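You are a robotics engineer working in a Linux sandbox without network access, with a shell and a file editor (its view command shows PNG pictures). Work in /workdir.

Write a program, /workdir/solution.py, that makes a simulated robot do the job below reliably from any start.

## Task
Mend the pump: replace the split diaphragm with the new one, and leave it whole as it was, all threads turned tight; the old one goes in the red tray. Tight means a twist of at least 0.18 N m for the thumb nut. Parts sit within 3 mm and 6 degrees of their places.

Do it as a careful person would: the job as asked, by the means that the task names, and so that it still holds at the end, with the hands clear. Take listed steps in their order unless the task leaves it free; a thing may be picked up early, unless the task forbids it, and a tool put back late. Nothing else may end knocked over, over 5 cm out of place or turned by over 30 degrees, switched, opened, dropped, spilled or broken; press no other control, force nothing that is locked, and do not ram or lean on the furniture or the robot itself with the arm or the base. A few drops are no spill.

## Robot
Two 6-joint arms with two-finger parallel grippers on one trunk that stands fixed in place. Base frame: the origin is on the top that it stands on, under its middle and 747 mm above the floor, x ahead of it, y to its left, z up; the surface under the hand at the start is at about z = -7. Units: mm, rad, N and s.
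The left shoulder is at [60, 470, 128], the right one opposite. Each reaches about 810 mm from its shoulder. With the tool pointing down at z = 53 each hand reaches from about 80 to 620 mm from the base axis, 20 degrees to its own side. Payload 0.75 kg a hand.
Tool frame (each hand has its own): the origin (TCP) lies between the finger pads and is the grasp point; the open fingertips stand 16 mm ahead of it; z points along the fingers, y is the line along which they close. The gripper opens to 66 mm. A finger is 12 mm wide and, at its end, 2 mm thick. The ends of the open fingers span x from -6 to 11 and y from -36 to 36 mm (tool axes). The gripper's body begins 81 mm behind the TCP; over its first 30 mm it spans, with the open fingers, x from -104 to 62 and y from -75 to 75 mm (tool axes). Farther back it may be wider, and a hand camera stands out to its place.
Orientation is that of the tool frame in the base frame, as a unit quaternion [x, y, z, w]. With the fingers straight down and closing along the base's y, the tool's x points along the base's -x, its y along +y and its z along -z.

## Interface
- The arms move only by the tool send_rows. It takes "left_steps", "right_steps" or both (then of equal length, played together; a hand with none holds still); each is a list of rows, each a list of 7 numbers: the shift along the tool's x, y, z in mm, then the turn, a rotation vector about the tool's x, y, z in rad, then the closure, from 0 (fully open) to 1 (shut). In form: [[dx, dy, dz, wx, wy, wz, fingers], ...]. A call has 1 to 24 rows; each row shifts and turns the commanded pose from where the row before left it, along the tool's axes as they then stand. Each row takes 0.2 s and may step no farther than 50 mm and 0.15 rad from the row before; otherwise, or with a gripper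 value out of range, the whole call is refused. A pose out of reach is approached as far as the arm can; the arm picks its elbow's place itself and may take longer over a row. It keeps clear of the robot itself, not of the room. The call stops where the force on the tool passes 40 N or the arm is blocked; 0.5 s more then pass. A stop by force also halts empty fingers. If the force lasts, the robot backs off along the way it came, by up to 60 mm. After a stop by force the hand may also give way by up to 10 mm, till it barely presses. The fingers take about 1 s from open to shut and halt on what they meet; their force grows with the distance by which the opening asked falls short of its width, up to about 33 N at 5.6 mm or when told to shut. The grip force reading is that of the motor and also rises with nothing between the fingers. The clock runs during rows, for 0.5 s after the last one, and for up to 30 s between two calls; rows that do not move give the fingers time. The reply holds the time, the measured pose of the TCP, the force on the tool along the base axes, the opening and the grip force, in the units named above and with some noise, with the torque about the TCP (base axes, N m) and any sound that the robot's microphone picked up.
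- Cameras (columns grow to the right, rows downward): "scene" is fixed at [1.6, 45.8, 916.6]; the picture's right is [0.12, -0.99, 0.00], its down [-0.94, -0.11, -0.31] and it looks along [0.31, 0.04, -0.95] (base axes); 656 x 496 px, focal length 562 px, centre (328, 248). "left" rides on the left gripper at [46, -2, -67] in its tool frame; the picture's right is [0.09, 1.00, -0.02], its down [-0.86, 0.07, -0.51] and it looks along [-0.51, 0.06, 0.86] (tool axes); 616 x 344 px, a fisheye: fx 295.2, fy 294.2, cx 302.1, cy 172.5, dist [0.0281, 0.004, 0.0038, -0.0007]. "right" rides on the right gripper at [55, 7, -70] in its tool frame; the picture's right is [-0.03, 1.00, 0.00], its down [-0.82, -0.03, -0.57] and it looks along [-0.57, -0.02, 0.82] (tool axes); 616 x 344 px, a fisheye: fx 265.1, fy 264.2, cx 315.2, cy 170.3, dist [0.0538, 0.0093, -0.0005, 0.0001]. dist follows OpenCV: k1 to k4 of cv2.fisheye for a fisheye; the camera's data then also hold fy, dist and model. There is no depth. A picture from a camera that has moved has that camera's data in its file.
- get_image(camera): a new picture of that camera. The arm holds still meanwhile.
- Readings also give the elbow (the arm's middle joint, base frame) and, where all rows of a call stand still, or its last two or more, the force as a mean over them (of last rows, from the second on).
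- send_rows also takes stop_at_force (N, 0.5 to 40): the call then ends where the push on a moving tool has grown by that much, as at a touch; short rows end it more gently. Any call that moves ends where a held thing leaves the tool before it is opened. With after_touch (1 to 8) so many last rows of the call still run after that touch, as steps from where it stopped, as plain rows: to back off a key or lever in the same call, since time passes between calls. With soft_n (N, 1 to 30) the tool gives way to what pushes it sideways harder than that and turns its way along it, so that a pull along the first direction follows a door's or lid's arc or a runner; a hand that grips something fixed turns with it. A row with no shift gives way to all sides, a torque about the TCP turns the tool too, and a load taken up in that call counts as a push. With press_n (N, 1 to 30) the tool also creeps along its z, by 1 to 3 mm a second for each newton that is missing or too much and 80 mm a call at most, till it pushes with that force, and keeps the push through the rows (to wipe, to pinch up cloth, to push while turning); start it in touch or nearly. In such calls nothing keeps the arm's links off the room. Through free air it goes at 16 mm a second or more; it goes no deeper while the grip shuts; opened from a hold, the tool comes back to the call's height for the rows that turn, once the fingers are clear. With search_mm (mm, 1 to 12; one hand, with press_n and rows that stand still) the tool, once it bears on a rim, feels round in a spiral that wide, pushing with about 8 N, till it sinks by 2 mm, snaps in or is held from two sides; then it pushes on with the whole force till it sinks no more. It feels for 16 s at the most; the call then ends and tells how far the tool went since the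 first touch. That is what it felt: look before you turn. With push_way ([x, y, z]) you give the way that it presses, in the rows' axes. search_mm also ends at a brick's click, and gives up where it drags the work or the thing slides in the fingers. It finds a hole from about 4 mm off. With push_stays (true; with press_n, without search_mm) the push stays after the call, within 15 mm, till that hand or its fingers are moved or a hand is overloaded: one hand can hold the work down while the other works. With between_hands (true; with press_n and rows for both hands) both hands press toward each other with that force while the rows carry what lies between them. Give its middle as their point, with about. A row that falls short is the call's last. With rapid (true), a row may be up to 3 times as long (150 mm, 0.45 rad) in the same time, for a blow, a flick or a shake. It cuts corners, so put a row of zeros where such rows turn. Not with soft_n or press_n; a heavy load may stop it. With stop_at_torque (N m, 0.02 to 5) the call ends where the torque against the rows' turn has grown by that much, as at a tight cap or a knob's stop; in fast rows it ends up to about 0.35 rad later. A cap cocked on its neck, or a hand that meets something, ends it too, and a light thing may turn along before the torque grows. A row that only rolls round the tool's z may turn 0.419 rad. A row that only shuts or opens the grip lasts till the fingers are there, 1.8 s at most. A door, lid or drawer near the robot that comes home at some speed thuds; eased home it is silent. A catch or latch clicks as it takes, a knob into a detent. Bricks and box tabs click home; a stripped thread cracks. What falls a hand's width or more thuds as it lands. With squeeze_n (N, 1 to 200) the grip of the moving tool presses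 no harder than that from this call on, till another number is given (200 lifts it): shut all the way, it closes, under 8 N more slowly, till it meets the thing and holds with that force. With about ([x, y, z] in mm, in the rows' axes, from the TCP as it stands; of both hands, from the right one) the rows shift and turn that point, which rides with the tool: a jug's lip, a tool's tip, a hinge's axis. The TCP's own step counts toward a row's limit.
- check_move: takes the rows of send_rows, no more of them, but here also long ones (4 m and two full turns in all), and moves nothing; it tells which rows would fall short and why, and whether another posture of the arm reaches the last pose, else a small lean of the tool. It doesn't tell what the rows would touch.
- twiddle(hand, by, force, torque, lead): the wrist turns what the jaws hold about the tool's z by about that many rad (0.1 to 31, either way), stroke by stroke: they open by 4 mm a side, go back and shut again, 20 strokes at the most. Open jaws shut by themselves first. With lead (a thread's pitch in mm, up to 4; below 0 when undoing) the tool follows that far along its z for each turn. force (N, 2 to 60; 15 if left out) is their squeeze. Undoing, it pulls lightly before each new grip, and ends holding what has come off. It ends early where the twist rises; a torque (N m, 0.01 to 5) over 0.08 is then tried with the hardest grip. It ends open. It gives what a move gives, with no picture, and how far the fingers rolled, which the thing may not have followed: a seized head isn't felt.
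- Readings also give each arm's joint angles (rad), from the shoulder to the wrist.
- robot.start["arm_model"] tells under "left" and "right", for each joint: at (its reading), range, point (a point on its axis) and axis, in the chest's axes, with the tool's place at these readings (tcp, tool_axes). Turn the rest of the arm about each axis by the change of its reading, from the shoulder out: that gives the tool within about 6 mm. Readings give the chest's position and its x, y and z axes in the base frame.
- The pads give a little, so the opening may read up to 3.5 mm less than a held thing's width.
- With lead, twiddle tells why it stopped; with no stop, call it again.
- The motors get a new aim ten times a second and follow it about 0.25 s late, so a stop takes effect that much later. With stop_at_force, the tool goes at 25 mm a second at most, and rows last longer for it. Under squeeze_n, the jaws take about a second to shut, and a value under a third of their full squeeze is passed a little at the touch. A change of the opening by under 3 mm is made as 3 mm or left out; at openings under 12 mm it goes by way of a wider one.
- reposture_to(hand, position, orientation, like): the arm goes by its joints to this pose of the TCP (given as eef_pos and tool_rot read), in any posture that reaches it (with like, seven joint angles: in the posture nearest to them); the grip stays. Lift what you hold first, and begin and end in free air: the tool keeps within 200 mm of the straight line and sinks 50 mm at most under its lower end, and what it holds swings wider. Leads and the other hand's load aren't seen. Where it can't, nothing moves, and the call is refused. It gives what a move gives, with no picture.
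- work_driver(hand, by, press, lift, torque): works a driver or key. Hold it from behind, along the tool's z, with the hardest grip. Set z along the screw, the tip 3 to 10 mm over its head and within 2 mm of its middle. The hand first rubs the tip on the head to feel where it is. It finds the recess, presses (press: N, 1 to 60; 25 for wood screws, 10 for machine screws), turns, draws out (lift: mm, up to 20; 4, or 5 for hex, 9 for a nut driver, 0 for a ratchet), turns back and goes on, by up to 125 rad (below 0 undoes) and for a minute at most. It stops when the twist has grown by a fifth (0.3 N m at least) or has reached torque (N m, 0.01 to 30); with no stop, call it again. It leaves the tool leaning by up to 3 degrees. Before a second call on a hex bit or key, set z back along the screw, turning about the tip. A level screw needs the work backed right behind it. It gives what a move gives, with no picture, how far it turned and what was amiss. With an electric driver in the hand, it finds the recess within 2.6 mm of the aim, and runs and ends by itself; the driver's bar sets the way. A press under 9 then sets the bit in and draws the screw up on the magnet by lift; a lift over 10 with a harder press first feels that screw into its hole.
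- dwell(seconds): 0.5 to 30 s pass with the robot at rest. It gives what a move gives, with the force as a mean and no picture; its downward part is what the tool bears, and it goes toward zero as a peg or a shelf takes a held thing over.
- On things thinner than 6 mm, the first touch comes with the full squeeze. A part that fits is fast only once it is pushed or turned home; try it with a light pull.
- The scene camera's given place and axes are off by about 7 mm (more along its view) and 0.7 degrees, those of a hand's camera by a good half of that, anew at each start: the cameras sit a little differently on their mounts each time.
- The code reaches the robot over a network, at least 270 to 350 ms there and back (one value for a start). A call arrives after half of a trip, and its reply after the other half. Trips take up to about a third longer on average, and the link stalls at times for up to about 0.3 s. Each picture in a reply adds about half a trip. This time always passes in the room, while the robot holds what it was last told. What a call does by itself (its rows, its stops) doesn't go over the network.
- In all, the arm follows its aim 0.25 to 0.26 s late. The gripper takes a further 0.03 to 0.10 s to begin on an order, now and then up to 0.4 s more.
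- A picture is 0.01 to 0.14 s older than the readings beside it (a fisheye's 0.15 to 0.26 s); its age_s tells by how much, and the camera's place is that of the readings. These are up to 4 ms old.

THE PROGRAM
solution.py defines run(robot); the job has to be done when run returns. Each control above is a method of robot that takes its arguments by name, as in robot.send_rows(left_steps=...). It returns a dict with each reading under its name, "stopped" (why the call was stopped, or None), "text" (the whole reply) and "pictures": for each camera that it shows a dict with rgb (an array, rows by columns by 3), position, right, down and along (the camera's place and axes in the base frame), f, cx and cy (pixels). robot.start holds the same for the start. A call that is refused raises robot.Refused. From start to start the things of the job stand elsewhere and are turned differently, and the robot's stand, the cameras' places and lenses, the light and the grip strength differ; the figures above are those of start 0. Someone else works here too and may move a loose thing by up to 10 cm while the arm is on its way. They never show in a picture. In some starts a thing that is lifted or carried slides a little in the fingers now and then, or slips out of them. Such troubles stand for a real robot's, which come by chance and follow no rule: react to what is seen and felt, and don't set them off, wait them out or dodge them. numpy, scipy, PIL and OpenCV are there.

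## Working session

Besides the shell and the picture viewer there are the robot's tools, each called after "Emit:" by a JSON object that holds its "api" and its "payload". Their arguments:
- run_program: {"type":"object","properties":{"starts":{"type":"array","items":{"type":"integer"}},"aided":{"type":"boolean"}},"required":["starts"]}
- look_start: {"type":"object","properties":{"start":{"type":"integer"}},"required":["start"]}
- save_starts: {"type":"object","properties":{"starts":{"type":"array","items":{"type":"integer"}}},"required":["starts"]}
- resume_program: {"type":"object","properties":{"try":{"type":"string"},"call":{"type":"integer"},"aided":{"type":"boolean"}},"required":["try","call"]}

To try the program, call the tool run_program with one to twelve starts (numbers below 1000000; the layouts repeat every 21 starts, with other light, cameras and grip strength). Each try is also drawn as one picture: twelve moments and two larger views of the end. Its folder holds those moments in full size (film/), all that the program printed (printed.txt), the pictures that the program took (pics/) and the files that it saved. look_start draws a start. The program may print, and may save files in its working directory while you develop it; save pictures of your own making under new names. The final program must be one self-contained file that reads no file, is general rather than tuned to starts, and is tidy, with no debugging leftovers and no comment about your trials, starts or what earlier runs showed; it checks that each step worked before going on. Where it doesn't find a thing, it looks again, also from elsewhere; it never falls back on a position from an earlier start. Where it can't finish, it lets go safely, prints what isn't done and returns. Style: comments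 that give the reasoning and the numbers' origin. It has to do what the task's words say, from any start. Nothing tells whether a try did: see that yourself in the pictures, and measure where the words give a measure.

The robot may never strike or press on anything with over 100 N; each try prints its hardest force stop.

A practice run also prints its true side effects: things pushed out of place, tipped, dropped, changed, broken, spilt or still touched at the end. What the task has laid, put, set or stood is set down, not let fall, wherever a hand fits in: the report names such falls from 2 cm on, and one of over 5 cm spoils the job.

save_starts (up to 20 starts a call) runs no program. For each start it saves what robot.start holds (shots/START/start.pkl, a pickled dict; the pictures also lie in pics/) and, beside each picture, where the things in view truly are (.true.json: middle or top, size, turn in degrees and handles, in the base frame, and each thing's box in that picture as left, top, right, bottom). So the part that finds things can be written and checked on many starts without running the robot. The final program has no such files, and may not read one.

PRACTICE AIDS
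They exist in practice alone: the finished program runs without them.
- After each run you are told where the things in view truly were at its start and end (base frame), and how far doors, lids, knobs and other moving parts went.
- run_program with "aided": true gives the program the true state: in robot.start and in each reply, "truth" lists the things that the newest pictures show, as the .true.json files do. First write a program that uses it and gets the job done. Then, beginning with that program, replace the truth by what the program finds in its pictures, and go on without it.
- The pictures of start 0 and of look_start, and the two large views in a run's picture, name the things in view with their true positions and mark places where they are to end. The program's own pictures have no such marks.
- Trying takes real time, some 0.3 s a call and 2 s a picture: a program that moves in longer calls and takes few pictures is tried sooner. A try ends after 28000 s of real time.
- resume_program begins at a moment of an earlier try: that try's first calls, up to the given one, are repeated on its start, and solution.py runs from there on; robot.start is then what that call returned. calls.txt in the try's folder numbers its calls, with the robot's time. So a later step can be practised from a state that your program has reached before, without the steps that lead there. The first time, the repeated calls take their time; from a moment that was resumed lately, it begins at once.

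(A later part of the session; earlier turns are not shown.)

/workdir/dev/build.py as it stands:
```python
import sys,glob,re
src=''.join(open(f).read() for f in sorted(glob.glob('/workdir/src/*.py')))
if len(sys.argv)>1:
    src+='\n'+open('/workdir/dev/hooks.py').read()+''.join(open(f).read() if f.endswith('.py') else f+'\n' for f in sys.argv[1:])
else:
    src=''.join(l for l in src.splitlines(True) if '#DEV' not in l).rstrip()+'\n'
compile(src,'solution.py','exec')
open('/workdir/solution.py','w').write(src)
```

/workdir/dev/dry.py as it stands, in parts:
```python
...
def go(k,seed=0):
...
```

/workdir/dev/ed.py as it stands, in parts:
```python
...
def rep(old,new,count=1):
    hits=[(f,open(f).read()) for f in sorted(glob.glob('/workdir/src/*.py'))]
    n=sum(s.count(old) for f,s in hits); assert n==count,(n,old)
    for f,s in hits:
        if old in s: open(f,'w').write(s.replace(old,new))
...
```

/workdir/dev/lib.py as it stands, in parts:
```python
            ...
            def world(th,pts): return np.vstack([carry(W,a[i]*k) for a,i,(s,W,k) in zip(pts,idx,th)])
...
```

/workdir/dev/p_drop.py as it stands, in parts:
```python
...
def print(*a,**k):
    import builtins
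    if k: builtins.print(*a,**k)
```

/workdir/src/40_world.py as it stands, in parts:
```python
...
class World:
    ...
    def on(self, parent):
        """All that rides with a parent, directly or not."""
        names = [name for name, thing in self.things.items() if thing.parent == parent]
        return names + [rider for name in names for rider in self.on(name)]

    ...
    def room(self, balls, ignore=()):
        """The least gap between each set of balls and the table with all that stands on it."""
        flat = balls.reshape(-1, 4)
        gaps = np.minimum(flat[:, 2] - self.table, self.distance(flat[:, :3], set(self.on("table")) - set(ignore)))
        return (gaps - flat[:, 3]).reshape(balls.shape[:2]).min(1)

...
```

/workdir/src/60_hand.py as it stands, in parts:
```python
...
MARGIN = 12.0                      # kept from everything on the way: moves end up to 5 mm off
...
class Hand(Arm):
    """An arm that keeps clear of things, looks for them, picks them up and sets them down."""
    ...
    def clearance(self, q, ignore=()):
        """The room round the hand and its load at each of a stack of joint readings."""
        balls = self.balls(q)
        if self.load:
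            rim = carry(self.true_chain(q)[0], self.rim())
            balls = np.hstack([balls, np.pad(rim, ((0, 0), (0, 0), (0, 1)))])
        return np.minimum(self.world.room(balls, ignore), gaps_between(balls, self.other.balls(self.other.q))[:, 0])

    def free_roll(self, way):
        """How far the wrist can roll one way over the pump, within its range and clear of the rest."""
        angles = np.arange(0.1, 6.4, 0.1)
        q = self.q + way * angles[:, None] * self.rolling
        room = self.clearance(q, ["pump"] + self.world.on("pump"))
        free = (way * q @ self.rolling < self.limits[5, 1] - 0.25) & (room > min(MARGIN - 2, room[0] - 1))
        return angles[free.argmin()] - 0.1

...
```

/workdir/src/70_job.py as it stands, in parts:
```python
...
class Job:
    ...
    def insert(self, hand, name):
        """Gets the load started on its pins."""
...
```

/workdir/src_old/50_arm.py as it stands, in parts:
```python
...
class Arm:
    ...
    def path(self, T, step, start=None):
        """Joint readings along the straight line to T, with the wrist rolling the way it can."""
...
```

```bash
cd /workdir && cat src/50_arm.py; cat dev/dryall.sh; cat dev/p_drop.py
```

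```text
# ---------------------------------------------------------------- the arms

JOINTS = [0, 1, 3, 4, 5, 6]        # the third of the seven readings is a fixed joint
# Half of the band within which friction holds each joint while its aim moves (rad).
STICK = np.array([0.0025, 0.001, 0.007, 0.0025, 0.004, 0.0025])
SHOULDER = np.eye(6)[1]
STIFFNESS = np.array([43, 265, 227, 78, 37, 10.4])      # N m per rad
RUN_UP = np.array([-0.012, -0.02, -0.025, 0, 0, -0.025])   # each about twice that joint's jump
MIDDLING = np.array([0, 0.2, 1.7, 0, 1.27, 0])              # fingers down, 44 cm out
WIDEST = 66.0
EMPTY = 0.5                        # shut fingers read 0; on a squashed rubber stem, about 1.5


def pointing(yaw, lean=0.0):
    """Tool axes for fingers down and the camera looking along yaw; lean swings the tips that way."""
    return rot([0, 0, yaw]) @ rot([0, -lean, 0]) @ np.diag([-1.0, 1.0, -1.0])


def leaning(way, lean, roll):
    """Tool axes with the tips swung toward the heading `way`, then rolled about themselves."""
    return pointing(way, lean) @ rot([0, 0, -roll])


def gaps_between(some, others):
    """The least gap between each of some sets of balls and each of the others."""
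    flat = others.reshape(-1, 4)
    return np.array([((cdist(balls[:, :3], flat[:, :3]) - balls[:, 3:]).min(0) - flat[:, 3])
                     .reshape(len(others), -1).min(1) for balls in some])


class Arm:
    """One arm. Poses are true ones: the readings corrected by the world's calibration."""

    def __init__(self, robot, world, side):
        self.robot, self.world, self.side = robot, world, side
        start, model = robot.start, robot.start["arm_model"][side]
        chest = np.array(start["chest position"])
        self.zero, self.limits = np.array(model["at"])[JOINTS], np.array(model["range"])[JOINTS]
        self.pivots, self.axes = np.array(model["point"])[JOINTS] + chest, unit(np.array(model["axis"])[JOINTS])
        spins = [np.cross(np.eye(3), axis) for axis in self.axes]
        self.twists = np.array([np.pad(np.c_[K, -K @ p], ((0, 1), (0, 0))) for K, p in zip(spins, self.pivots)])
        self.home = frame(Rotation.from_matrix(np.transpose(model["tool_axes"])).as_matrix(),
                          np.array(model["tcp"]) + chest)
        self.rolling = np.eye(6)[5] * np.sign(self.axes[5, 2])
        self.take(start)
        self.stated_mount = inv(self.read) @ Picture(start, side).read
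        self.closure, self.heard, self._correction = 0.0, "", (None, None)
        self.forget_aim()
        world.arms[side] = self
        # The readings err by an offset in each joint, larger in the wrist, and a shift of the foot.
        world.reset(side + " joints", [0.012, 0.012, 0.012, 0.04, 0.04, 0.045, 5, 5, 4])
        world.reset(side + " mount", [4, 4, 5, 0.005, 0.005, 0.005])
        self.shake()

    @property
    def other(self):
        return self.world.arms["right" if self.side == "left" else "left"]

    @property
    def load(self):
        return next(iter(self.world.on(self.side)), None)

    def shake(self):
        """What the calibration leaves unexplained is new after every move."""
        self.world.reset(self.side + " play", [0.25, 0.25, 0.3, 0.002, 0.002, 0.002])

    def take(self, reply):
        side = self.side
        self.read = frame(Rotation.from_quat(reply[side + "_tool_rot"]).as_matrix(), reply[side + "_eef_pos"])
        coarse = np.array(reply[side + "_joint angles"])[JOINTS]
        # The position is read more finely than the joints, so it sharpens their angles.
        T, J = self.chain(coarse)
        self.q = coarse + J[:3].T @ np.linalg.solve(J[:3] @ J[:3].T + 3e3 * np.eye(3), self.read[:3, 3] - T[:3, 3])
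        self.width = reply[side + "_grip_width"]
        self.force = np.array(reply[side + "_contact_force"])  #DEV
        self.twist = reply[side + "_wrist_torque"][2]

    def chain(self, q):
        """The tool's pose and Jacobian at joint angles q, or at each of a stack of them."""
        angle = (q - self.zero)[..., None, None]
        turns = np.eye(4) + np.sin(angle) * self.twists + (1 - np.cos(angle)) * (self.twists @ self.twists)
        for i in range(1, 6):
            turns[..., i, :, :] = turns[..., i - 1, :, :] @ turns[..., i, :, :]
        T = turns[..., 5, :, :] @ self.home
        axes, pivots = (np.einsum("...ijk,ik->...ij", turns[..., :3, :3], v) for v in (self.axes, self.pivots))
        levers = T[..., None, :3, 3] - pivots - turns[..., :3, 3]
        return T, np.concatenate([np.cross(axes, levers), axes], -1).swapaxes(-1, -2)

    def true_chain(self, q):
        errors = self.world[self.side + " joints"]
        T, J = self.chain(q + errors[:6])
        return at(*errors[6:]) @ T, J

    def corrected(self, q, read):
        """Where the tool truly is when the joints read q and the tool's pose reads `read`."""
        key = self.world[self.side + " joints"].tobytes() + q.tobytes()
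        if self._correction[0] != key:
            self._correction = key, self.true_chain(q)[0] @ inv(self.chain(q)[0])
        return self._correction[1] @ read @ from_six(self.world[self.side + " play"])

    @property
    def pose(self):
        return self.corrected(self.q, self.read)

    @property
    def mount(self):
        return self.stated_mount @ from_six(self.world[self.side + " mount"])

    def balls(self, q, width=None):
        """The hand and forearm at a stack of joint readings, as balls in the base frame."""
        T, J = self.true_chain(np.atleast_2d(q))
        finger = FINGER_BALLS + [0, (self.width if width is None else width) / 2, 0, 0]
        hand = np.vstack([finger, finger * [1, -1, 1, 1], [*carry(self.stated_mount, [0, 0, -10]), 15], BODY_BALLS])
        places = carry(T, hand[:, :3])
        to_elbow = J[:, None, 3:, 3] * np.sign(self.axes[3] @ (self.pivots[2] - self.pivots[4]))
        places = np.hstack([places, places[:, -1:] + FOREARM[:, :1] * to_elbow])
        return np.dstack([places, np.broadcast_to(np.r_[hand[:, 3], FOREARM[:, 1]], places.shape[:2])])

    def solve(self, poses, near=None, planning=False):
        """The joint readings at which the tool truly is at each pose, and which are in reach. Plans
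        keep some reach to spare, for a closer look will shift them."""
        errors = self.world[self.side + " joints"]
        poses = at(*-errors[6:]) @ np.reshape(poses, (-1, 4, 4))
        if near is None:                                  # a middling posture, swung round to the pose
            near = np.tile(MIDDLING, (len(poses), 1))
            near[:, 0] = self.bearing(poses[:, :3, 3]) * np.sign(self.axes[0, 2])
            rest = self.chain(near)[0].swapaxes(1, 2)[:, :2, :3] @ poses[:, :3, :2]
            near[:, 5] = np.arctan2(rest[:, 0, 1] - rest[:, 1, 0], rest[:, 0, 0] + rest[:, 1, 1]) * self.rolling[5]
        q = np.atleast_2d(near) + errors[:6]
        for _ in range(14):
            now, J = self.chain(q)
            miss = np.c_[(poses - now)[:, :3, 3], np.cross(now[:, :3, :3], poses[:, :3, :3], axis=1).sum(2) / 2]
            step = np.linalg.solve(J + 1e-9 * np.eye(6), miss[..., None])[..., 0]
            longest = np.abs(step).max(1)
            q = q + step / np.maximum(1, longest / 0.4)[:, None]
            if longest.max() < 1e-4:
                break
        q = wrap(q - errors[:6])
        # A nearly straight elbow or wrist makes the arm hard to aim, so those are kept bent.
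        low = np.maximum(self.limits[:, 0], [-np.pi, -np.pi, 0.43, -1.42, 0.18, -np.pi])
        high = np.minimum(self.limits[:, 1], [np.pi, np.pi, np.pi, 1.42, np.pi, np.pi])
        margin = np.array([0.07, 0.07, 0.12, 0.12, 0.12, 0.25]) if planning else 0.02
        fits = np.all((q > low + margin) & (q < high - margin), 1) & (longest < 1e-3)
        # The robot lets the gripper's rail come no nearer to the shoulder, as check_move tells.
        rail = carry(poses, BODY_BALLS[:12, :3])
        return q, fits & np.all((self.radius(rail) > 131 + 6 * planning) | (rail[..., 2] > 220), 1)

    def joints_for(self, T, near=None):
        q, ok = self.solve(T, near)
        if not ok[0]:
            raise Failed("a pose is out of reach")
        return q[0]

    def bearing(self, point):
        """The heading from the shoulder to a point."""
        return np.arctan2(point[..., 1] - self.pivots[0, 1], point[..., 0] - self.pivots[0, 0])

    def radius(self, point):
        """How far out from the shoulder a point is."""
        return np.linalg.norm(point[..., :2] - self.pivots[0, :2], axis=-1)

    def look(self):
        picture = self.world.photograph(self.robot, self.side)
        self.read = picture.read @ inv(self.stated_mount)
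        return picture

    def slack(self, q):
        """Half of the band within which friction holds each joint; the shoulder's grows with reach."""
        return STICK + 4e-5 * self.radius(self.chain(q)[0][:3, 3]) * SHOULDER

    def lead(self, q, edge):
        """How far the aims must be ahead of q; edge is where in its band each joint is (-1 to 1)."""
        return self.bias + (edge - SHOULDER) * self.slack(q)

    def forget_aim(self):
        """The robot has set the commanded pose to the measured one."""
        self.aim, self.bias, self.pressing = self.q.copy(), 0.01 * SHOULDER, False
        self.edge = SHOULDER - self.bias / self.slack(self.q)

    def send(self, aims, **options):
        """Plays joint aims, one row for each, or more where a row can't be that long."""
        rows, last = [], self.chain(self.aim)[0]
        for aim in aims:
            T = self.chain(aim)[0]
            step = to_six(inv(last) @ T)
            n = int(max(np.linalg.norm(step[:3]) / 49, np.linalg.norm(step[3:]) / 0.148)) + 1
            rows += [np.r_[rot(step[3:] * i / n).T @ step[:3], step[3:]] / n for i in range(n)]
            last = T
        return self.send_rows(rows, aims[-1], **options)

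    def send_rows(self, rows, aim, **options):
        """Plays rows. A stop that was not asked for, or the loss of the load, fails the step."""
        for i in range(0, len(rows), 24):
            steps = {self.side + "_steps": [np.r_[row, self.closure].round(6).tolist() for row in rows[i:i + 24]]}
            if self.other.pressing:                       # rows of zeros keep its push alive
                steps[self.other.side + "_steps"] = [[0.0] * 6 + [self.other.closure]] * len(rows[i:i + 24])
            reply = self.robot.send_rows(**steps, **options)
            self.heard += " ".join(line for line in reply["text"].splitlines() if "heard" in line)
            self.take(reply)
            self.other.take(reply)
            self.shake()
            log("call", self, dict(steps, **options), reply)  #DEV
            if reply["stopped"]:
                break
        self.aim = np.array(aim)
        for arm in (self, self.other):
            if "now the measured one" in reply["text"] or not arm.pressing and (
                    arm is not self or np.abs(arm.aim - arm.q).max() > 0.25):
                arm.forget_aim()
        if self.load and self.closure == 1 and (self.width < EMPTY or "left the tool" in (reply["stopped"] or "")):
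            name, T = self.load, self.world.pose(self.load)
            self.world.put(name, "table", at(*T[:2, 3], 0, heading(T)))
            raise Failed(f"the {name} slipped out of the fingers")
        if reply["stopped"] and not options:
            raise Failed(f"the {self.side} arm has run into something")
        return reply

    def press(self, force):
        """Bears down with the fingertips. The aims are set off joint by joint, by torque over
        stiffness; an aim that merely lay lower would push a leaning hand sideways as hard."""
        T, J = self.chain(self.q)
        lever = J[2] + np.cross(J[3:].T, TIP * T[:3, 2])[:, 2]
        give = -force * lever / 1000 / STIFFNESS
        self.edge = np.clip(give / 0.005, -1, 1)
        aim = self.q + give + self.lead(self.q, self.edge)
        self.pressing = True
        reply = self.send(np.linspace(self.aim, aim, 5)[[1, 2, 3, 4, 4]])
        self.pressing &= force > 0
        return reply

    def play(self, path, learn=0.6):
        """Takes the joints along a path, leading each by its friction, and learns from the miss."""
        aims, first, last, edge = [], self.q, self.q, self.edge
        for q in path:
            edge = np.where(abs(q - last) > 0.0004, np.sign(q - last), edge)
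            aims.append(q + self.lead(q, edge))
            last = q
        # Left at the edge of its band a joint creeps on, so the aims ease off at the end.
        self.edge = np.clip(edge, -0.5, 0.5)
        reply = self.send(aims + [aims[-1], last + self.lead(last, self.edge)])
        if learn:
            stuck = (abs(edge) == 1) & (abs(self.q - first) < 0.3 * abs(last - first))
            self.bias = self.bias + np.clip(learn * (last - self.q), -0.02, 0.02) + 0.001 * stuck * edge
        log("move", self, last)  #DEV
        return reply

    def route(self, poses, step):
        """Joint readings along a way through the poses that swings round the shoulder, close in."""
        path, first = [self.q], self.pose
        for T in poses:
            ends, goal = np.array([first, T])[:, :3, 3], self.joints_for(T)
            n = int(max(np.linalg.norm(ends[1] - ends[0]) / step, np.abs(goal - path[-1])[3:].max() / 0.13)) + 1
            radii = self.radius(ends)
            arc, radius, z = np.linspace(*np.c_[radii * self.bearing(ends), radii, ends[:, 2]], n + 1)[1:].T
            bearing = arc / radius
            between = np.linspace(path[-1], goal, n + 1)[1:]
            stops = self.true_chain(between)[0]
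            stops[:, :3, 3] = np.c_[self.pivots[0, :2] + radius[:, None] * np.c_[np.cos(bearing), np.sin(bearing)], z]
            exact, ok = self.solve(stops, between)
            path += [*np.where((ok & (abs(exact - between)[:, 5] < 1.5))[:, None], exact, between), goal]
            first = T
        return path[1:-1]                                 # each corner is there twice, so it isn't cut

    def move(self, *poses, step=25.0, **options):
        """A move through the poses; the end is right to within a millimetre or two."""
        return self.play(self.route(poses, step), **options)

    def downward(self, q):
        """The turn of the shoulder that lowers the tool by 1 mm."""
        return SHOULDER / -self.chain(q)[1][2, 1]

    def sink(self, depth):
        """Lowers the tool by the shoulder alone, so that no other joint jumps; returns how far it went."""
        height = self.pose[2, 3]
        self.play([self.q + part * depth * self.downward(self.q) for part in (0.3, 0.6, 1)], learn=0)
        return height - self.pose[2, 3]

    def touch_down(self, gap):
        """Sinks until something bears the tool or its load; tells whether that was about `gap` lower."""
        while gap > -10:
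            step = self.sink(np.clip(gap + 1, 4.5, 9))
            gap -= step
            if step < 2:
                return gap < 6
        return False

    def is_at(self, goal, points, side):
        miss = np.subtract(*carry(self.chain(np.array([self.q, goal]))[0], points))
        log("gap", -miss.ravel())  #DEV
        return np.hypot(miss[:, 0], miss[:, 1]).max() < side and abs(miss[:, 2].mean()) < max(side, 1.3)

    def home_in(self, goal, points, side, tries):
        """Brings the joints to goal more finely than nudges can. A joint at rest breaks loose with a
        jump worth 2 mm, so all take the same run-up from above, until its end has been learnt."""
        T, J = self.chain(goal)
        J = J[:3] + np.cross(J[3:].T, T[:3, :3] @ points.mean(0)).T
        away = RUN_UP.copy()
        away[3:5] = np.linalg.solve(J[:2, 3:5], -J[:2] @ away)
        for _ in range(tries):
            self.play([goal + part * away for part in (0.5, 1, 1, 0.65, 0.3, 0)], learn=0.4)
            if self.is_at(goal, points, side):
                break

    def settle(self, T, within):
        """Brings the fingertips to where they would be with the tool at T."""
        goal, tips = self.joints_for(T, self.q), np.array([[0, 0, TIP]])
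        if not self.is_at(goal, tips, within):
            self.home_in(goal, tips, within, 3)
            if not self.is_at(goal, tips, 4.5):           # twice a free joint's jump
                raise Failed(f"something is in the way of the {self.side} hand")

    def roll(self, angle, speed=0.4, **options):
        """Turns the last joint alone; positive is anticlockwise seen from above."""
        n = int(abs(angle) / speed) + 1
        return self.send_rows([[0, 0, 0, 0, 0, -angle / n]] * n, self.aim + angle * self.rolling, **options)

    def open(self, width=WIDEST):
        self.closure = float(np.clip(1 - width / WIDEST, 0, 1))
        return self.send_rows(np.zeros((2, 6)), self.aim)


cd /workdir/dev; export OMP_NUM_THREADS=1 OPENBLAS_NUM_THREADS=1; (timeout 570 python3 dry.py "list($1)[::2]" $2 > /tmp/d0 2>&1 & timeout 570 python3 dry.py "list($1)[1::2]" $2 > /tmp/d1 2>&1; wait); cat /tmp/d0 /tmp/d1
# development only: lets go of each load once, a random way into its first carry
DROPPED=set(); ARMED=[None]; _lift=Hand.lift; _play=Hand.play; RNG=[]
def lift(self,name,grip):
    if not RNG: RNG.append(np.random.default_rng(int(abs(self.robot.start['left_eef_pos'][0])*10+abs(self.robot.start['right_eef_pos'][1])*1e4)))
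    key=(name,name in self.world.on('pump')); _lift(self,name,grip)
    if key not in DROPPED and name!='pump':
        DROPPED.add(key)
        if RNG[0].random()<CHANCE.get(key,CHANCE.get(name,CHANCE[0])): ARMED[0]=key
def play(self,path,learn=0.6):
    if ARMED[0] and self.load==ARMED[0][0] and sys._getframe(1).f_code.co_name=='go':
        key,ARMED[0]=ARMED[0],None; k=RNG[0].integers(0,7)
        if k: _play(self,path[:k],learn)
        T=self.world.pose(self.load); f=self.world.in_pump(self.load); self.open(self.width+7)
        r=self.robot.get_image(camera='scene'); tr=r.get('truth') or []; r=self.robot.get_image(camera=self.side); tr=tr+(r.get('truth') or [])
        t={(*t['centre'],t['tilt']) for t in tr if t['name']==KEY[key[0].split()[0]]}
        say('# DROP',*key,'from',T[:3,3].round(),'pump',f.round(),'->',[(carry(inv(self.world.pose('pump')),u[:3]).round().tolist(),u[3]) for u in t]); self.open(0)
    return _play(self,path,learn)
Hand.lift,Hand.play=lift,play
CHANCE={0:0.6}
_say=say
def say(*a):
    _say(*a)
    if 'nowhere' in str(a[-1]): raise Halt
def print(*a,**k):
    import builtins
    if k: builtins.print(*a,**k)
```

```bash
cd /workdir/dev && cat > t5.py <<'E'
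from dry import *
import dry
_fr=Hand.free_roll
def fr(s,way):
    r=_fr(s,way)
    angles = np.arange(0.0, 1.0, 0.1)
    q = s.q + way * angles[:, None] * s.rolling
    print(s.side,way,round(s.q[5],2),round(r,2),s.clearance(q, ["pump"] + s.world.on("pump")).round(1))
    return r
Hand.free_roll=fr
go(3)
E
python3 t5.py 2>&1 | tail -30
```

```text
right 1 0.73 3.5 [13.8 22.6 31.7 40.8 44.  38.6 33.8 29.6 26.3 24. ]
right -1 -2.77 3.5 [38.7 44.3 50.2 46.1 41.8 38.  35.  32.9 31.8 31.8]
right 1 0.73 3.5 [13.8 22.6 31.7 40.8 44.  38.6 33.8 29.6 26.3 24. ]
right -1 -2.77 3.5 [38.7 44.3 50.2 46.1 41.8 38.  35.  32.9 31.8 31.8]
right 1 0.73 3.5 [13.8 22.6 31.7 40.8 44.  38.6 33.8 29.6 26.3 24. ]
right -1 -2.77 3.5 [38.7 44.3 50.2 46.1 41.8 38.  35.  32.9 31.8 31.8]
right 1 0.73 3.5 [13.8 22.6 31.7 40.8 44.  38.6 33.8 29.6 26.3 24. ]
right -1 -2.77 3.5 [38.7 44.3 50.2 46.1 41.8 38.  35.  32.9 31.8 31.8]
right 1 0.73 3.5 [13.8 22.6 31.7 40.8 44.  38.6 33.8 29.6 26.3 24. ]
right -1 -2.77 3.5 [38.5 44.1 50.1 46.  41.6 37.8 34.8 32.7 31.6 31.6]
right 1 0.73 3.5 [14.7 23.3 32.3 41.4 43.8 38.4 33.5 29.3 26.  23.7]
right -1 -2.77 3.5 [38.5 44.1 50.1 46.  41.6 37.8 34.8 32.7 31.6 31.6]
right 1 0.73 3.5 [14.7 23.3 32.3 41.4 43.8 38.4 33.5 29.3 26.  23.7]
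right -1 -2.77 3.5 [38.5 44.1 50.1 46.  41.6 37.8 34.8 32.7 31.6 31.6]
right 1 0.73 3.5 [14.7 23.3 32.3 41.4 43.8 38.4 33.5 29.3 26.  23.7]
right -1 -2.77 3.5 [38.5 44.1 50.1 46.  41.6 37.8 34.8 32.7 31.6 31.6]
right 1 0.73 3.5 [14.7 23.3 32.3 41.4 43.8 38.4 33.5 29.3 26.  23.7]
right -1 -2.77 3.5 [38.3 44.  49.9 45.9 41.5 37.8 34.8 32.6 31.6 31.6]
right 1 0.73 3.5 [15.6 24.2 33.  42.1 43.7 38.3 33.4 29.2 25.8 23.6]
left 1 1.19 1.6 [50.1 51.3 50.9 51.4 52.9 48.  43.3 39.3 36.2 34.1]
left -1 2.79 4.8 [38.3 36.  34.7 34.6 35.1 33.6 33.2 34.1 36.2 39.3]
left 1 -2.01 4.8 [10.9 14.8 11.4 10.2 11.4 14.8 20.1 26.7 34.4 39.7]
left -1 2.79 4.8 [38.3 36.  34.7 34.6 35.1 33.6 33.2 34.1 36.2 39.3]
left 1 -2.01 4.8 [10.9 14.8 11.4 10.2 11.4 14.8 20.1 26.7 34.4 39.7]
left -1 2.79 4.8 [38.3 36.  34.7 34.6 35.1 33.6 33.2 34.1 36.2 39.3]
left 1 -2.01 4.8 [10.9 14.8 11.4 10.2 11.4 14.8 20.1 26.7 34.4 39.7]
left -1 2.79 4.8 [38.3 36.  34.7 34.6 35.1 33.6 33.2 34.1 36.2 39.3]
left 1 -2.01 0.2 [ 9.8 13.6 10.2  9.  10.2 13.7 19.  25.8 33.6 39.9]
left -1 -1.81 0.1 [10.2 13.6  9.8  4.3  1.   0.5  2.7  7.4 13.9 21.5]
3 [272.  74.] -166 n:l38/4.7^5 f:r31/3.7^5 k:l34@0^5 o:l23@-31^8 n:l50/4.7^5 FAIL screw the near nut tight: there is no room to turn the near nut strokes<tighten<screw_on 463 121 56s
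```

```bash
cd /workdir && cat dev/ed.py && python3 - <<'E'
import sys; sys.path.insert(0,'dev')
from ed import *
rep("""        free = (way * q @ self.rolling < self.limits[5, 1] - 0.25) & (room > min(MARGIN - 2, room[0] - 1))
""","""        least = np.where(angles < 1, min(MARGIN / 2, room[0] - 1), MARGIN - 2)     # it may start in a narrow place
        free = (way * q @ self.rolling < self.limits[5, 1] - 0.25) & (room > least)
""")
E
bash dev/dryall.sh "[3,8]"; python3 dev/build.py "MAXFAIL=25" dev/p_drop.py
```

```text
import glob
def rep(old,new,count=1):
    hits=[(f,open(f).read()) for f in sorted(glob.glob('/workdir/src/*.py'))]
    n=sum(s.count(old) for f,s in hits); assert n==count,(n,old)
    for f,s in hits:
        if old in s: open(f,'w').write(s.replace(old,new))
def between(a,b,new):
    "replace from a up to (not including) b"
    hits=[(f,open(f).read()) for f in sorted(glob.glob('/workdir/src/*.py')) if a in open(f).read()]
    assert len(hits)==1 and hits[0][1].count(a)==1,(len(hits),a); f,s=hits[0]; i=s.index(a); j=s.index(b,i+1) if b else len(s)
    open(f,'w').write(s[:i]+new+s[j:])
3 [272.  74.] -166 n:l38/4.7^5 f:r31/3.7^5 k:l34@0^5 o:l23@-31^8 n:l50/4.7^5 f:r26/3.7^5 534 151 63s
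8 [336. 320.] -94 MOVE[200. 108.]-160 n:l41/3.9^5 f:r16/5.8^8 k:l24@0^8 o:r18@-31^5 n:l38/4.2^5 f:r26/3.7^5 MOVE[336. 320.]-94 577 162 63s
```

```bash
cd /workdir && cat src/40_world.py src/45_search.py
```

```text
# ---------------------------------------------------------------- what the robot knows

MOVED = 130.0                      # someone may move a thing by 100 mm; the rest is for doubt


class Failed(Exception):
    """A step can't be done."""


class Thing(NamedTuple):
    shape: Shape
    scaled: bool                   # whether it shares the pump's size
    parent: str
    anchor: np.ndarray


class World:
    """A Kalman filter over the arms' calibration, the parts' size and every thing's pose.

    A thing's pose is parent * anchor * small unknown step; the parent is the table, the pump or
    a hand. Pictures update it through the edges of the shapes.
    """

    def __init__(self):
        self.x, self.doubt, self.where = np.zeros(0), np.zeros((0, 0)), {}
        self.things, self.arms, self.lost = {}, {}, set()
        self.reset("table", [6.0], -5.0)                 # the top's height, known to about 1 cm
        self.reset("size", [0.05], 1.0)                  # all pump parts share one size
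        self.scene_error = np.zeros(2)                   # the shift that sets that camera right

    def remember(self):
        return self.x.copy(), self.doubt.copy(), dict(self.things)

    def recall(self, memory):
        self.x, self.doubt, self.things = (item.copy() for item in memory)

    def reset(self, name, sigma, value=0.0):
        if name not in self.where:
            n = len(sigma)
            self.where[name] = slice(len(self.x), len(self.x) + n)
            self.x, self.doubt = np.pad(self.x, (0, n)), np.pad(self.doubt, (0, n))
        s = self.where[name]
        self.doubt[s], self.doubt[:, s] = 0, 0
        self.x[s], self.doubt[s, s] = value, np.diag(np.square(sigma))

    def __getitem__(self, name):
        return self.x[self.where[name]]

    @property
    def size(self):
        return self["size"][0]

    @property
    def table(self):
        return self["table"][0]

    def loosen(self, name, shift=0.0, lift=0.0, tilt=0.0, turn=0.0):
        """Admits that a thing may have moved, along and about its own axes."""
        s = self.where[name]
        sigma = np.r_[np.broadcast_to(shift, 2), lift, np.broadcast_to(tilt, 2), turn]
        self.doubt[s, s] += np.diag(sigma ** 2)

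    def add(self, name, shape, parent, anchor, scaled=True, **doubt):
        self.things[name] = Thing(shape, scaled, parent, anchor)
        self.put(name, parent, anchor, **doubt)

    def put(self, name, parent, anchor, **doubt):
        self.things[name] = self.things[name]._replace(parent=parent, anchor=anchor)
        self.reset(name, np.zeros(6))
        self.loosen(name, **doubt)

    def hand_to(self, name, parent, **doubt):
        """Leaves a thing where it is, but lets it ride with another parent from now on."""
        anchor = inv(self.pose(parent)) @ self.pose(name)
        if parent == "pump":
            anchor[:3, 3] /= self.size
        self.put(name, parent, anchor, **doubt)

    def on(self, parent):
        """All that rides with a parent, directly or not."""
        names = [name for name, thing in self.things.items() if thing.parent == parent]
        return names + [rider for name in names for rider in self.on(name)]

    def scale(self, name):
        return self.size if self.things[name].scaled else 1.0

    def pose(self, name):
        if name == "table":
            return frame(np.eye(3), [0, 0, self.table])
        if name in self.arms:
            return self.arms[name].pose
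        thing = self.things[name]
        anchor = thing.anchor
        if thing.parent == "pump":
            anchor = frame(anchor[:3, :3], anchor[:3, 3] * self.size)
        return self.pose(thing.parent) @ anchor @ from_six(self[name])

    def photograph(self, robot, camera):
        picture = Picture(robot.get_image(camera=camera), camera)
        picture.joints = {side: arm.q for side, arm in self.arms.items()}
        log("picture", picture)  #DEV
        return picture

    def camera(self, picture):
        if picture.name == "scene":
            return at(*self.scene_error) @ picture.read
        arm = self.arms[picture.name]
        return arm.corrected(picture.joints[arm.side], picture.read @ inv(arm.stated_mount)) @ arm.mount

    def in_view(self, picture, name):
        return self.things[name].shape, inv(self.camera(picture)) @ self.pose(name), self.scale(name)

    def _fit(self, picture, get_edges, get_transform, need, rounds):
        """One filter update from edges; kept only if the share `need` of them was found."""
        prior, active = self.x, np.flatnonzero(self.doubt.diagonal() > 0)
        root = np.zeros((len(prior), len(active)))
        root[active] = np.linalg.cholesky(self.doubt[np.ix_(active, active)] + 1e-14 * np.eye(len(active)))
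        white, share = None, 0.0
        for _ in range(rounds):
            edges, around, T = get_edges(), self.x, get_transform()
            if edges["known"].sum() < 10:
                share = np.nan
                break
            X, points = carry(T, edges["point"]), np.c_[edges["point"], np.ones(len(edges["uv"]))]
            lens = np.stack([picture.project(X + step) - edges["uv"] for step in 0.01 * np.eye(3)], -1) * 100
            change = np.zeros((3, 4, len(prior)))
            for i in active:
                self.x = around + 1e-5 * (np.arange(len(prior)) == i)
                change[..., i] = (get_transform() - T)[:3] * 1e5
            flow = lens @ np.einsum("ijk,nj->nik", change @ root, points)
            _, strength, modes = np.linalg.svd(flow.reshape(-1, len(active)), full_matrices=False)
            modes = modes[:7][strength[:7] > 1e-3].T     # a pose and a size: seven ways to move
            flow = flow @ modes
            start = None if white is None else modes.T @ white
            if start is not None:
                edges["uv"] = edges["uv"] - flow @ start
            u, left, _, support = align(picture, edges, flow, start)
            white = modes @ u
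            self.x = prior + root @ white
            share = share_found(picture, edges, edges["uv"] + flow @ u)
            picture.fits.pop() if start is not None else 0  #DEV
            picture.fits.append(dict(edges, uv=edges["uv"] + flow @ u, sup=support, u=u))  #DEV
            if np.abs(flow @ (u if start is None else u - start)).max() < 2.5:
                break
        if not share >= need:
            self.x = prior
        else:
            gain = root @ modes
            self.doubt = self.doubt - gain @ (np.eye(len(u)) - left) @ gain.T
        return share

    def see(self, picture, name, need=0.5):
        """Updates what is known from one thing's edges; returns the share of them found."""
        names = list(self.things)

        def edges():
            scene = [self.in_view(picture, other) for other in names]
            return visible_edges(picture, scene, names.index(name), self.hidden_by_arms(picture))

        def transform():
            _, T, size = self.in_view(picture, name)
            return T * [size, size, size, 1]

        plain = 0.67 if name == "old diaphragm" else 1.0     # it is nearly the table's grey
        share = self._fit(picture, edges, transform, need * plain, 3) / plain
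        log("see", picture, name, share)  #DEV
        return share

    def see_whole(self, picture, name):
        """As see, but a closed pump is seen by its nuts and then its cover, whose vents look all alike."""
        outside = [part for part in (*STUDS, "cover") if part in self.on(name)]
        shares = np.array([self.see(picture, part, 0.6 if part in STUDS else 0.5) for part in outside or [name]])
        return 0.0 if np.isnan(shares).all() else np.nanmean(shares)

    def see_fingers(self, picture):
        """Finds the camera's true place on the hand from the outline of the fingers."""
        arm = self.arms[picture.name]
        ends = np.array([(FINGER[k:k + 2] + [0, arm.width / 2, 0]) * [1, side, 1]
                         for side in (-1, 1) for k in (0, 1, 3)])
        ends[:3] = ends[:3, ::-1].copy()                 # so that all normals point outward
        t = np.linspace(0.1, 0.9, 16)[None, :, None]
        points = (ends[:, :1] + t * (ends[:, 1:] - ends[:, :1])).reshape(-1, 3)
        tangents = np.repeat(unit(ends[:, 1] - ends[:, 0]), 16, 0)

        def edges():
            uv, ahead = (picture.project(carry(inv(arm.mount), p)) for p in (points, points + tangents))
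            return {"point": points, "uv": uv, "normal": unit((ahead - uv)[:, ::-1] * [1, -1]),
                    "contrast": np.tile([1.0, 0, 0], (len(uv), 1)), "known": np.ones(len(uv), bool),
                    "number": np.arange(len(uv)) // 16}

        share = self._fit(picture, edges, lambda: inv(arm.mount), 0.85, 3)
        log("see", picture, "fingers", share)  #DEV
        return share >= 0.85

    def hidden_by_arms(self, picture):
        mask = np.zeros(picture.size[::-1], np.uint8)
        if picture.name in self.arms:
            arm = self.arms[picture.name]
            corners = np.vstack([FINGER, FINGER_ROOT]) + [0, arm.width / 2, 0]
            rim = np.vstack([np.linspace(corners[i - 1], c, 8) for i, c in enumerate(corners)])
            for side in (-1, 1):
                uv = picture.project(carry(inv(arm.mount), rim * [1, side, 1]))
                cv2.fillPoly(mask, [np.round(uv).astype(np.int32)], 1)
            mask = cv2.dilate(mask, np.ones((7, 7), np.uint8))
        picture.mask = mask  #DEV
        balls = np.vstack([self.arms[side].balls(q)[0] for side, q in picture.joints.items() if side != picture.name])
        centres = carry(inv(self.camera(picture)), balls[:, :3])

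        def hidden(uv, X):
            part = np.clip(X @ centres.T / (X * X).sum(1)[:, None], 0, 1)
            behind_arm = np.linalg.norm(part[..., None] * X[:, None] - centres, axis=2) < balls[:, 3]
            return (sample(mask, uv[None])[0] > 0) | behind_arm.any(1)

        return hidden

    def distance(self, points, names):
        """How far each point is from the nearest of some things."""
        gaps = np.full(len(points), np.inf)
        for name in names:
            local = carry(inv(self.pose(name)), points) / self.scale(name)
            gaps = np.minimum(gaps, self.things[name].shape.distance(local) * self.scale(name))
        return gaps

    def room(self, balls, ignore=()):
        """The least gap between each set of balls and the table with all that stands on it."""
        flat = balls.reshape(-1, 4)
        gaps = np.minimum(flat[:, 2] - self.table, self.distance(flat[:, :3], set(self.on("table")) - set(ignore)))
        return (gaps - flat[:, 3]).reshape(balls.shape[:2]).min(1)

    def seat(self, name):
        return self.pose("pump") @ at(*np.multiply(PARTS[name].seat, self.size))

    def in_pump(self, name):
        """Where a part's foot is in the pump, at size 1."""
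        return (inv(self.pose("pump")) @ self.pose(name))[:3, 3] / self.size

    def raised(self, name):
        """How far a nut stands above the cover."""
        return self.in_pump(name)[2] - ROOF

    def thread(self, name, raised, lift):
        """Takes a nut to be on its stud, so far raised, give or take lift. Loose, it rides on the thread."""
        self.put(name, "pump", at(STUDS[name], 0, ROOF + np.clip(raised, 0, THREAD + PITCH)), shift=0.3, lift=lift)

    def candidates(self, picture, name, centre, radius, level=0.0, skip=()):
        """Where its colours suggest that a thing lies: on the table or, at some level, on the pump."""
        riders, turns = self.on(name), np.radians(np.arange(-180, 180, 4))
        marks = [] if "cover" in riders else list(MARKS[name])
        for rider in riders:
            if "cover" not in riders or rider in ("cover", *STUDS):
                x, _, z = PARTS[rider].seat
                marks.append(MARKS[rider][0] + [0, x, 0, 0, 0, z, z, 0, 0])
        if name == "leaflet":                            # it faces the robot
            turns = turns[abs(turns) < 0.7]
        elif name == "tray" or "cover" in [name] + riders:   # these look the same either way round
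            turns = turns[abs(turns) < np.pi / 2]
        elif PARTS[name].is_round:
            turns = np.zeros(1)
        # The tray is all one colour and scores 0.7 or more, where an orange cloth stays under 0.4.
        plan = Plan(self, picture, [name] + riders + (["pump"] + self.on("pump") if level else []))
        return plan.search(np.add(marks, [0, 0, 0, 0, 0, level, level, 0, 0]), heading(self.pose(name)) + turns,
                           centre, radius, 0.5 if name == "tray" else 0.2, skip)

    def lay(self, name, T, shift):
        """Takes a thing to lie on the table at T, give or take shift."""
        spare = name == "new diaphragm"                  # it may lie on its board, which is 8 mm thick
        turn = 0 if name in PARTS and PARTS[name].is_round else min(0.07, 0.02 * shift)
        self.put(name, "table", at(*T[:2, 3], 3 * spare, heading(T)), shift=shift, turn=turn,
                 lift=5 if spare else 0.5 * (name != "pump"))

    def recognise(self, picture, name, near=None, shift=4.0, enough=0.7):
        """Finds a thing that lies on the table: where it was, close by, or where it has been put."""
        before, was = self.remember(), self.pose(name)
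        centre = (was if near is None else near)[:2, 3]
        if name == "tray":                               # its colour places it well enough
            # Past a load too little of it may show to find it afresh; then it need only be no less red.
            red, other = Plan(self, picture, [name]).filled(MARKS[name][0], was)
            if self.on(picture.name) and other < max(red / 5, 0.07) and (near is None or red > 0.15):
                return True
            T = next(self.candidates(picture, name, centre, MOVED), None)
            if T is not None:
                self.lay(name, T, shift)
            return T is not None

        def guesses():
            yield from (None, was)
            yield from self.candidates(picture, name, centre, MOVED)

        best, kept = 0.5, before
        for rank, guess in enumerate(guesses()):
            if guess is not None:
                self.lay(name, guess, shift)
            share = self.see_whole(picture, name) - 0.04 * min(rank, 2)
            if share > best:
                best, kept = share, self.remember()
            self.recall(before)
            if best > enough:
                break
        self.recall(kept)
        return kept is not before

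    def resting(self, name, R):
        """A part's pose when it is turned by R and its lowest point is at height 0."""
        return frame(R, [0, 0, -(PARTS[name].shape.points() @ R[2]).min() * self.size])

    def on_pins(self, pictures, name):
        """Whether a part is on its pins in the pump, at whatever height."""
        before, part = self.remember(), PARTS[name]
        best, kept = 0.65, before
        for height in np.linspace(part.seat[2], part.entry, 3):
            self.put(name, "pump", at(*part.seat[:2], height), shift=1, lift=2, tilt=0.05, turn=0.02 * (not part.is_round))
            share = np.mean([np.nan_to_num(self.see(picture, name), nan=0.4) for picture in pictures])
            if share > best:
                best, kept = share, self.remember()
            self.recall(before)
        self.recall(kept)
        log("on pins", name, best, self.in_pump(name))  #DEV
        if kept is not before and np.hypot(*(self.in_pump(name) - part.seat)[:2]) > 3:
            self.hand_to(name, "table", shift=1, lift=1, tilt=0.05)      # it merely lies there
        return kept is not before

    def examine(self, pictures, name, place, level=0.0):
        """Tells how a small part lies: on its foot, askew on an edge, on its side or on its head."""
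        before, is_round, mark = self.remember(), PARTS[name].is_round, MARKS[name][0]
        place = next(self.candidates(pictures[0], name, place[:2, 3], 20, level), place)
        pivot = self.size * np.array([mark[1], 0, mark[6] / 2])      # the middle of the patch that was found
        best, kept = 0.65, before
        for tilt in (0, 0.6, np.pi / 2, 2.3, np.pi) if is_round else (0, np.pi / 2, -np.pi / 2, np.pi):
            for yaw in [0] if is_round and tilt % np.pi == 0 else np.arange(10) * np.pi / 5:
                T = self.resting(name, rot([0, 0, heading(place) + yaw]) @ rot([tilt, 0, 0]))
                T[:2, 3] = (carry(place, pivot) - carry(T, pivot))[:2]
                self.put(name, "table", at(z=level) @ T, shift=4, lift=4, tilt=0.2 * (tilt % np.pi > 0),
                         turn=0.2 * (not is_round))
                share = self.see(pictures[0], name)
                if share > 0.5:
                    share = np.mean([share] + [np.nan_to_num(self.see(other, name), nan=0.4) for other in pictures[1:]])
                    share -= 0.06 * abs(tilt) ** 0.5         # on its foot is likeliest
                if share > best:
                    best, kept = share, self.remember()
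                self.recall(before)
            log("examine", name, tilt, best)  #DEV
            if best > 0.9:
                break
        self.recall(kept)
        if name == "keeper" and kept is not before:       # its outline is the same either way up
            over = frame(rot([np.pi, 0, 0]), [0, 0, mark[6] * self.size])
            if self.hollow(pictures, self.pose(name) @ over) > self.hollow(pictures, self.pose(name)):
                self.put(name, "table", inv(self.pose("table")) @ self.pose(name) @ over, shift=1, lift=1, tilt=0.05)
        return kept is not before

    def hollow(self, pictures, T):
        """How surely there is a hole in a keeper's foot at T: it shows about half as bright as its rim."""
        evidence = 0.0
        for picture in pictures:
            view = inv(self.camera(picture)) @ T
            X = carry(view, [(0, 0, 0), (6, 0, 0), (-6, 0, 0), (0, 6, 0), (0, -6, 0)])
            middle, *rim = np.log(sample(picture.rgb, picture.project(X)[None])[0].mean(1) + DARK)
            evidence += max(unit(X[0]) @ view[:3, 2] - 0.2, 0) * (np.median(rim) - middle - 0.2)
        log("hollow", evidence)  #DEV
        return evidence


# ---------------------------------------------------------------- finding things by their colours

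CELL = 2.0                                                  # mm, of maps of the table


def grid(low, high):
    return np.stack(np.meshgrid(*(np.arange(a, b, CELL) for a, b in zip(low, high)), indexing="ij"), -1)


GROUND = grid((-184, -420), (620, 660))                     # all that the hands can reach


def tint_of(rgb):
    """Brightness and colour relative to the table's."""
    return np.log((rgb + DARK) / (np.array(PAINT["table"]) + DARK)) @ OPPONENT.T


class Plan:
    """A picture laid out as a map of the table, less what the arms and known things hide."""

    def __init__(self, world, picture, ignore=()):
        self.world, self.picture, self.view = world, picture, inv(world.camera(picture))
        uv = np.stack(np.meshgrid(*(np.arange(1.5, n, 4) for n in picture.size)), -1)
        pixels = uv.reshape(-1, 2)
        rays = picture.rays(pixels)
        depth = trace([world.in_view(picture, name) for name in world.things if name not in ignore], rays)[0]
        depth = np.minimum(depth, 3000) * (picture.inside(pixels) & ~world.hidden_by_arms(picture)(pixels, 2000 * rays))
        self.depth = cv2.resize(depth.reshape(uv.shape[:2]).astype(np.float32), tuple(picture.size),
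                                interpolation=cv2.INTER_NEAREST)
        self.rgb = cv2.GaussianBlur(picture.rgb, (0, 0), 0.8)
        self.light = self.find_light(GROUND[::4, ::4])

    def find_light(self, places):
        """A map of how bare table looks. Most of the ground between the arms is that, and the light
        changes only slowly from place to place, so what departs from its surroundings is left out."""
        colours, seen = self.flat(self.rgb + 1, places)
        between = seen & (places[..., 0] < 450) & (abs(places[..., 1] - 80) < 420)
        some = colours[between] if between.any() else colours.reshape(-1, 3)
        light = typical = np.median(some[some.sum(1) >= np.percentile(some.sum(1), 25)], 0)
        for _ in range(6):
            off = (tint_of(colours) - tint_of(light)) / [0.35, 0.12, 0.12]
            weight = seen * np.exp(-(off ** 2).sum(2))
            sums = cv2.GaussianBlur(np.dstack([weight[..., None] * colours, weight]), (0, 0), 5)
            light = (sums[..., :3] + 0.02 * typical) / (sums[..., 3:] + 0.02)
        return cv2.resize(np.float32(light), GROUND.shape[1::-1])

    def tint(self, places, height=0.0):
        """How places so high over the table differ from bare table, and whether the camera sees them."""
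        colours, seen = self.flat(self.rgb, places, height)
        return tint_of(colours * PAINT["table"] / sample(self.light, (places - GROUND[0, 0])[..., ::-1] / CELL)), seen

    def flat(self, image, places, height=0.0):
        """An image's values at places so high over the table, and whether the camera sees them."""
        X = carry(self.view, np.dstack([places, np.full(places.shape[:2], self.world.table + height)]))
        uv = np.clip(self.picture.project(X), -9, 999)
        return sample(image, uv), sample(self.depth, uv) > np.linalg.norm(X, axis=2) + 12

    def evidence(self, mark, places):
        """Two maps: how much each place looks like a mark's paint, and how little like its surroundings."""
        tint, seen = self.tint(places, mark[6])
        wanted = tint_of(COLOURS[int(mark[7])])
        weights = np.array([0.5 if np.hypot(*wanted[1:]) > 0.3 else 1.0, 1, 1])   # a colour outlasts glare
        along = np.maximum(tint * weights @ unit(wanted * weights), 0)
        purity = along / (np.linalg.norm(tint * weights, axis=2) + 1e-6)
        like = np.minimum(along / np.linalg.norm(wanted * weights) / 0.8, 1) * purity ** 4
        gaudy = np.clip(np.linalg.norm(tint[..., 1:], axis=2) - 0.6, 0, 0.5)       # dark folds of a cloth
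        return like * seen, np.where(seen, np.maximum(like, gaudy), 0.5), seen

    def filled(self, mark, T):
        """The shares of a mark at T that are seen to have its paint, and seen not to."""
        inside = grid(-0.8 * np.array(mark[3:5]), 0.8 * np.array(mark[3:5]))
        like, _, seen = self.evidence(mark, inside @ T[:2, :2].T + T[:2, 3])
        return (like > 0.5).mean(), (seen & (like <= 0.5)).mean()

    def search(self, marks, headings, centre, radius, least, skip):
        """The likeliest poses for a thing: each mark's paint inside it, and none in a ring round it."""
        cells = int(max(np.hypot(abs(m[1]) + m[3], abs(m[2]) + m[4]) + 45 for m in marks) / CELL)
        places = grid(*np.clip([np.add(centre, way * (radius + CELL * cells)) for way in (-1, 1)],
                               GROUND[0, 0], GROUND[-1, -1]))
        around = CELL * np.mgrid[-cells:cells + 1, -cells:cells + 1, :1].reshape(3, -1).T
        scores = np.zeros((len(headings),) + places.shape[:2], np.float32)
        for mark in marks:
            like, unlike, _ = np.float32(self.evidence(mark, places))
            side = 3 + 0.5 * (mark[6] - mark[5])             # seen at a slant, its side shows too
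            for score, yaw in zip(scores, headings):
                out = Shape([[*mark[:5], -999, 999, 0, 0]]).distance(carry(at(yaw=-yaw), around))
                for image, area in ((like, out < 0), (-unlike, (out > side) & (out < side + 6))):
                    score += cv2.filter2D(image, -1, area.reshape(2 * cells + 1, -1) / area.sum()) / len(marks)
        # At the map's rim any dark patch that it cuts off looks like a small thing.
        best = np.pad(scores.max(0)[12:-12, 12:-12], 12) * (np.linalg.norm(places - centre, axis=2) < radius)
        for T in skip:
            best[np.linalg.norm(places - T[:2, 3], axis=2) < 20] = 0
        for _ in range(3):
            cell = np.unravel_index(best.argmax(), best.shape)
            if best[cell] < least:
                return
            yaw = headings[scores[:, cell[0], cell[1]].argmax()]
            log("search", best[cell], places[cell], np.degrees(yaw))  #DEV
            yield at(*places[cell], 0, yaw)
            best[np.linalg.norm(places - places[cell], axis=2) < 25] = 0

    def far_edge(self):
        """Where the wall rises: along the longest straight end of bare table, or else beyond the map."""
        cluttered, seen = self.cluttered()
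        ends = np.pad(GROUND[1:-7][(seen & ~cluttered)[:-8] & cluttered[1:-7] & cluttered[8:]], ((0, 0), (0, 1)))
        lines = [at(x, yaw=yaw) for x in range(500, 700, 4) for yaw in np.arange(-0.3, 0.3, 0.02)]
        lengths = [CELL * (abs(carry(inv(T), ends)[:, 0]) < 4).sum() for T in lines]
        return lines[np.argmax(lengths)] if max(lengths) > 120 else at(GROUND[-1, 0, 0])

    def cluttered(self):
        """Where the ground is seen not to be bare table, and where it is seen at all."""
        tint, seen = self.tint(GROUND)
        return seen & ((np.linalg.norm(tint[..., 1:], axis=2) > 0.22) | (tint[..., 0] < -0.7)), seen
```

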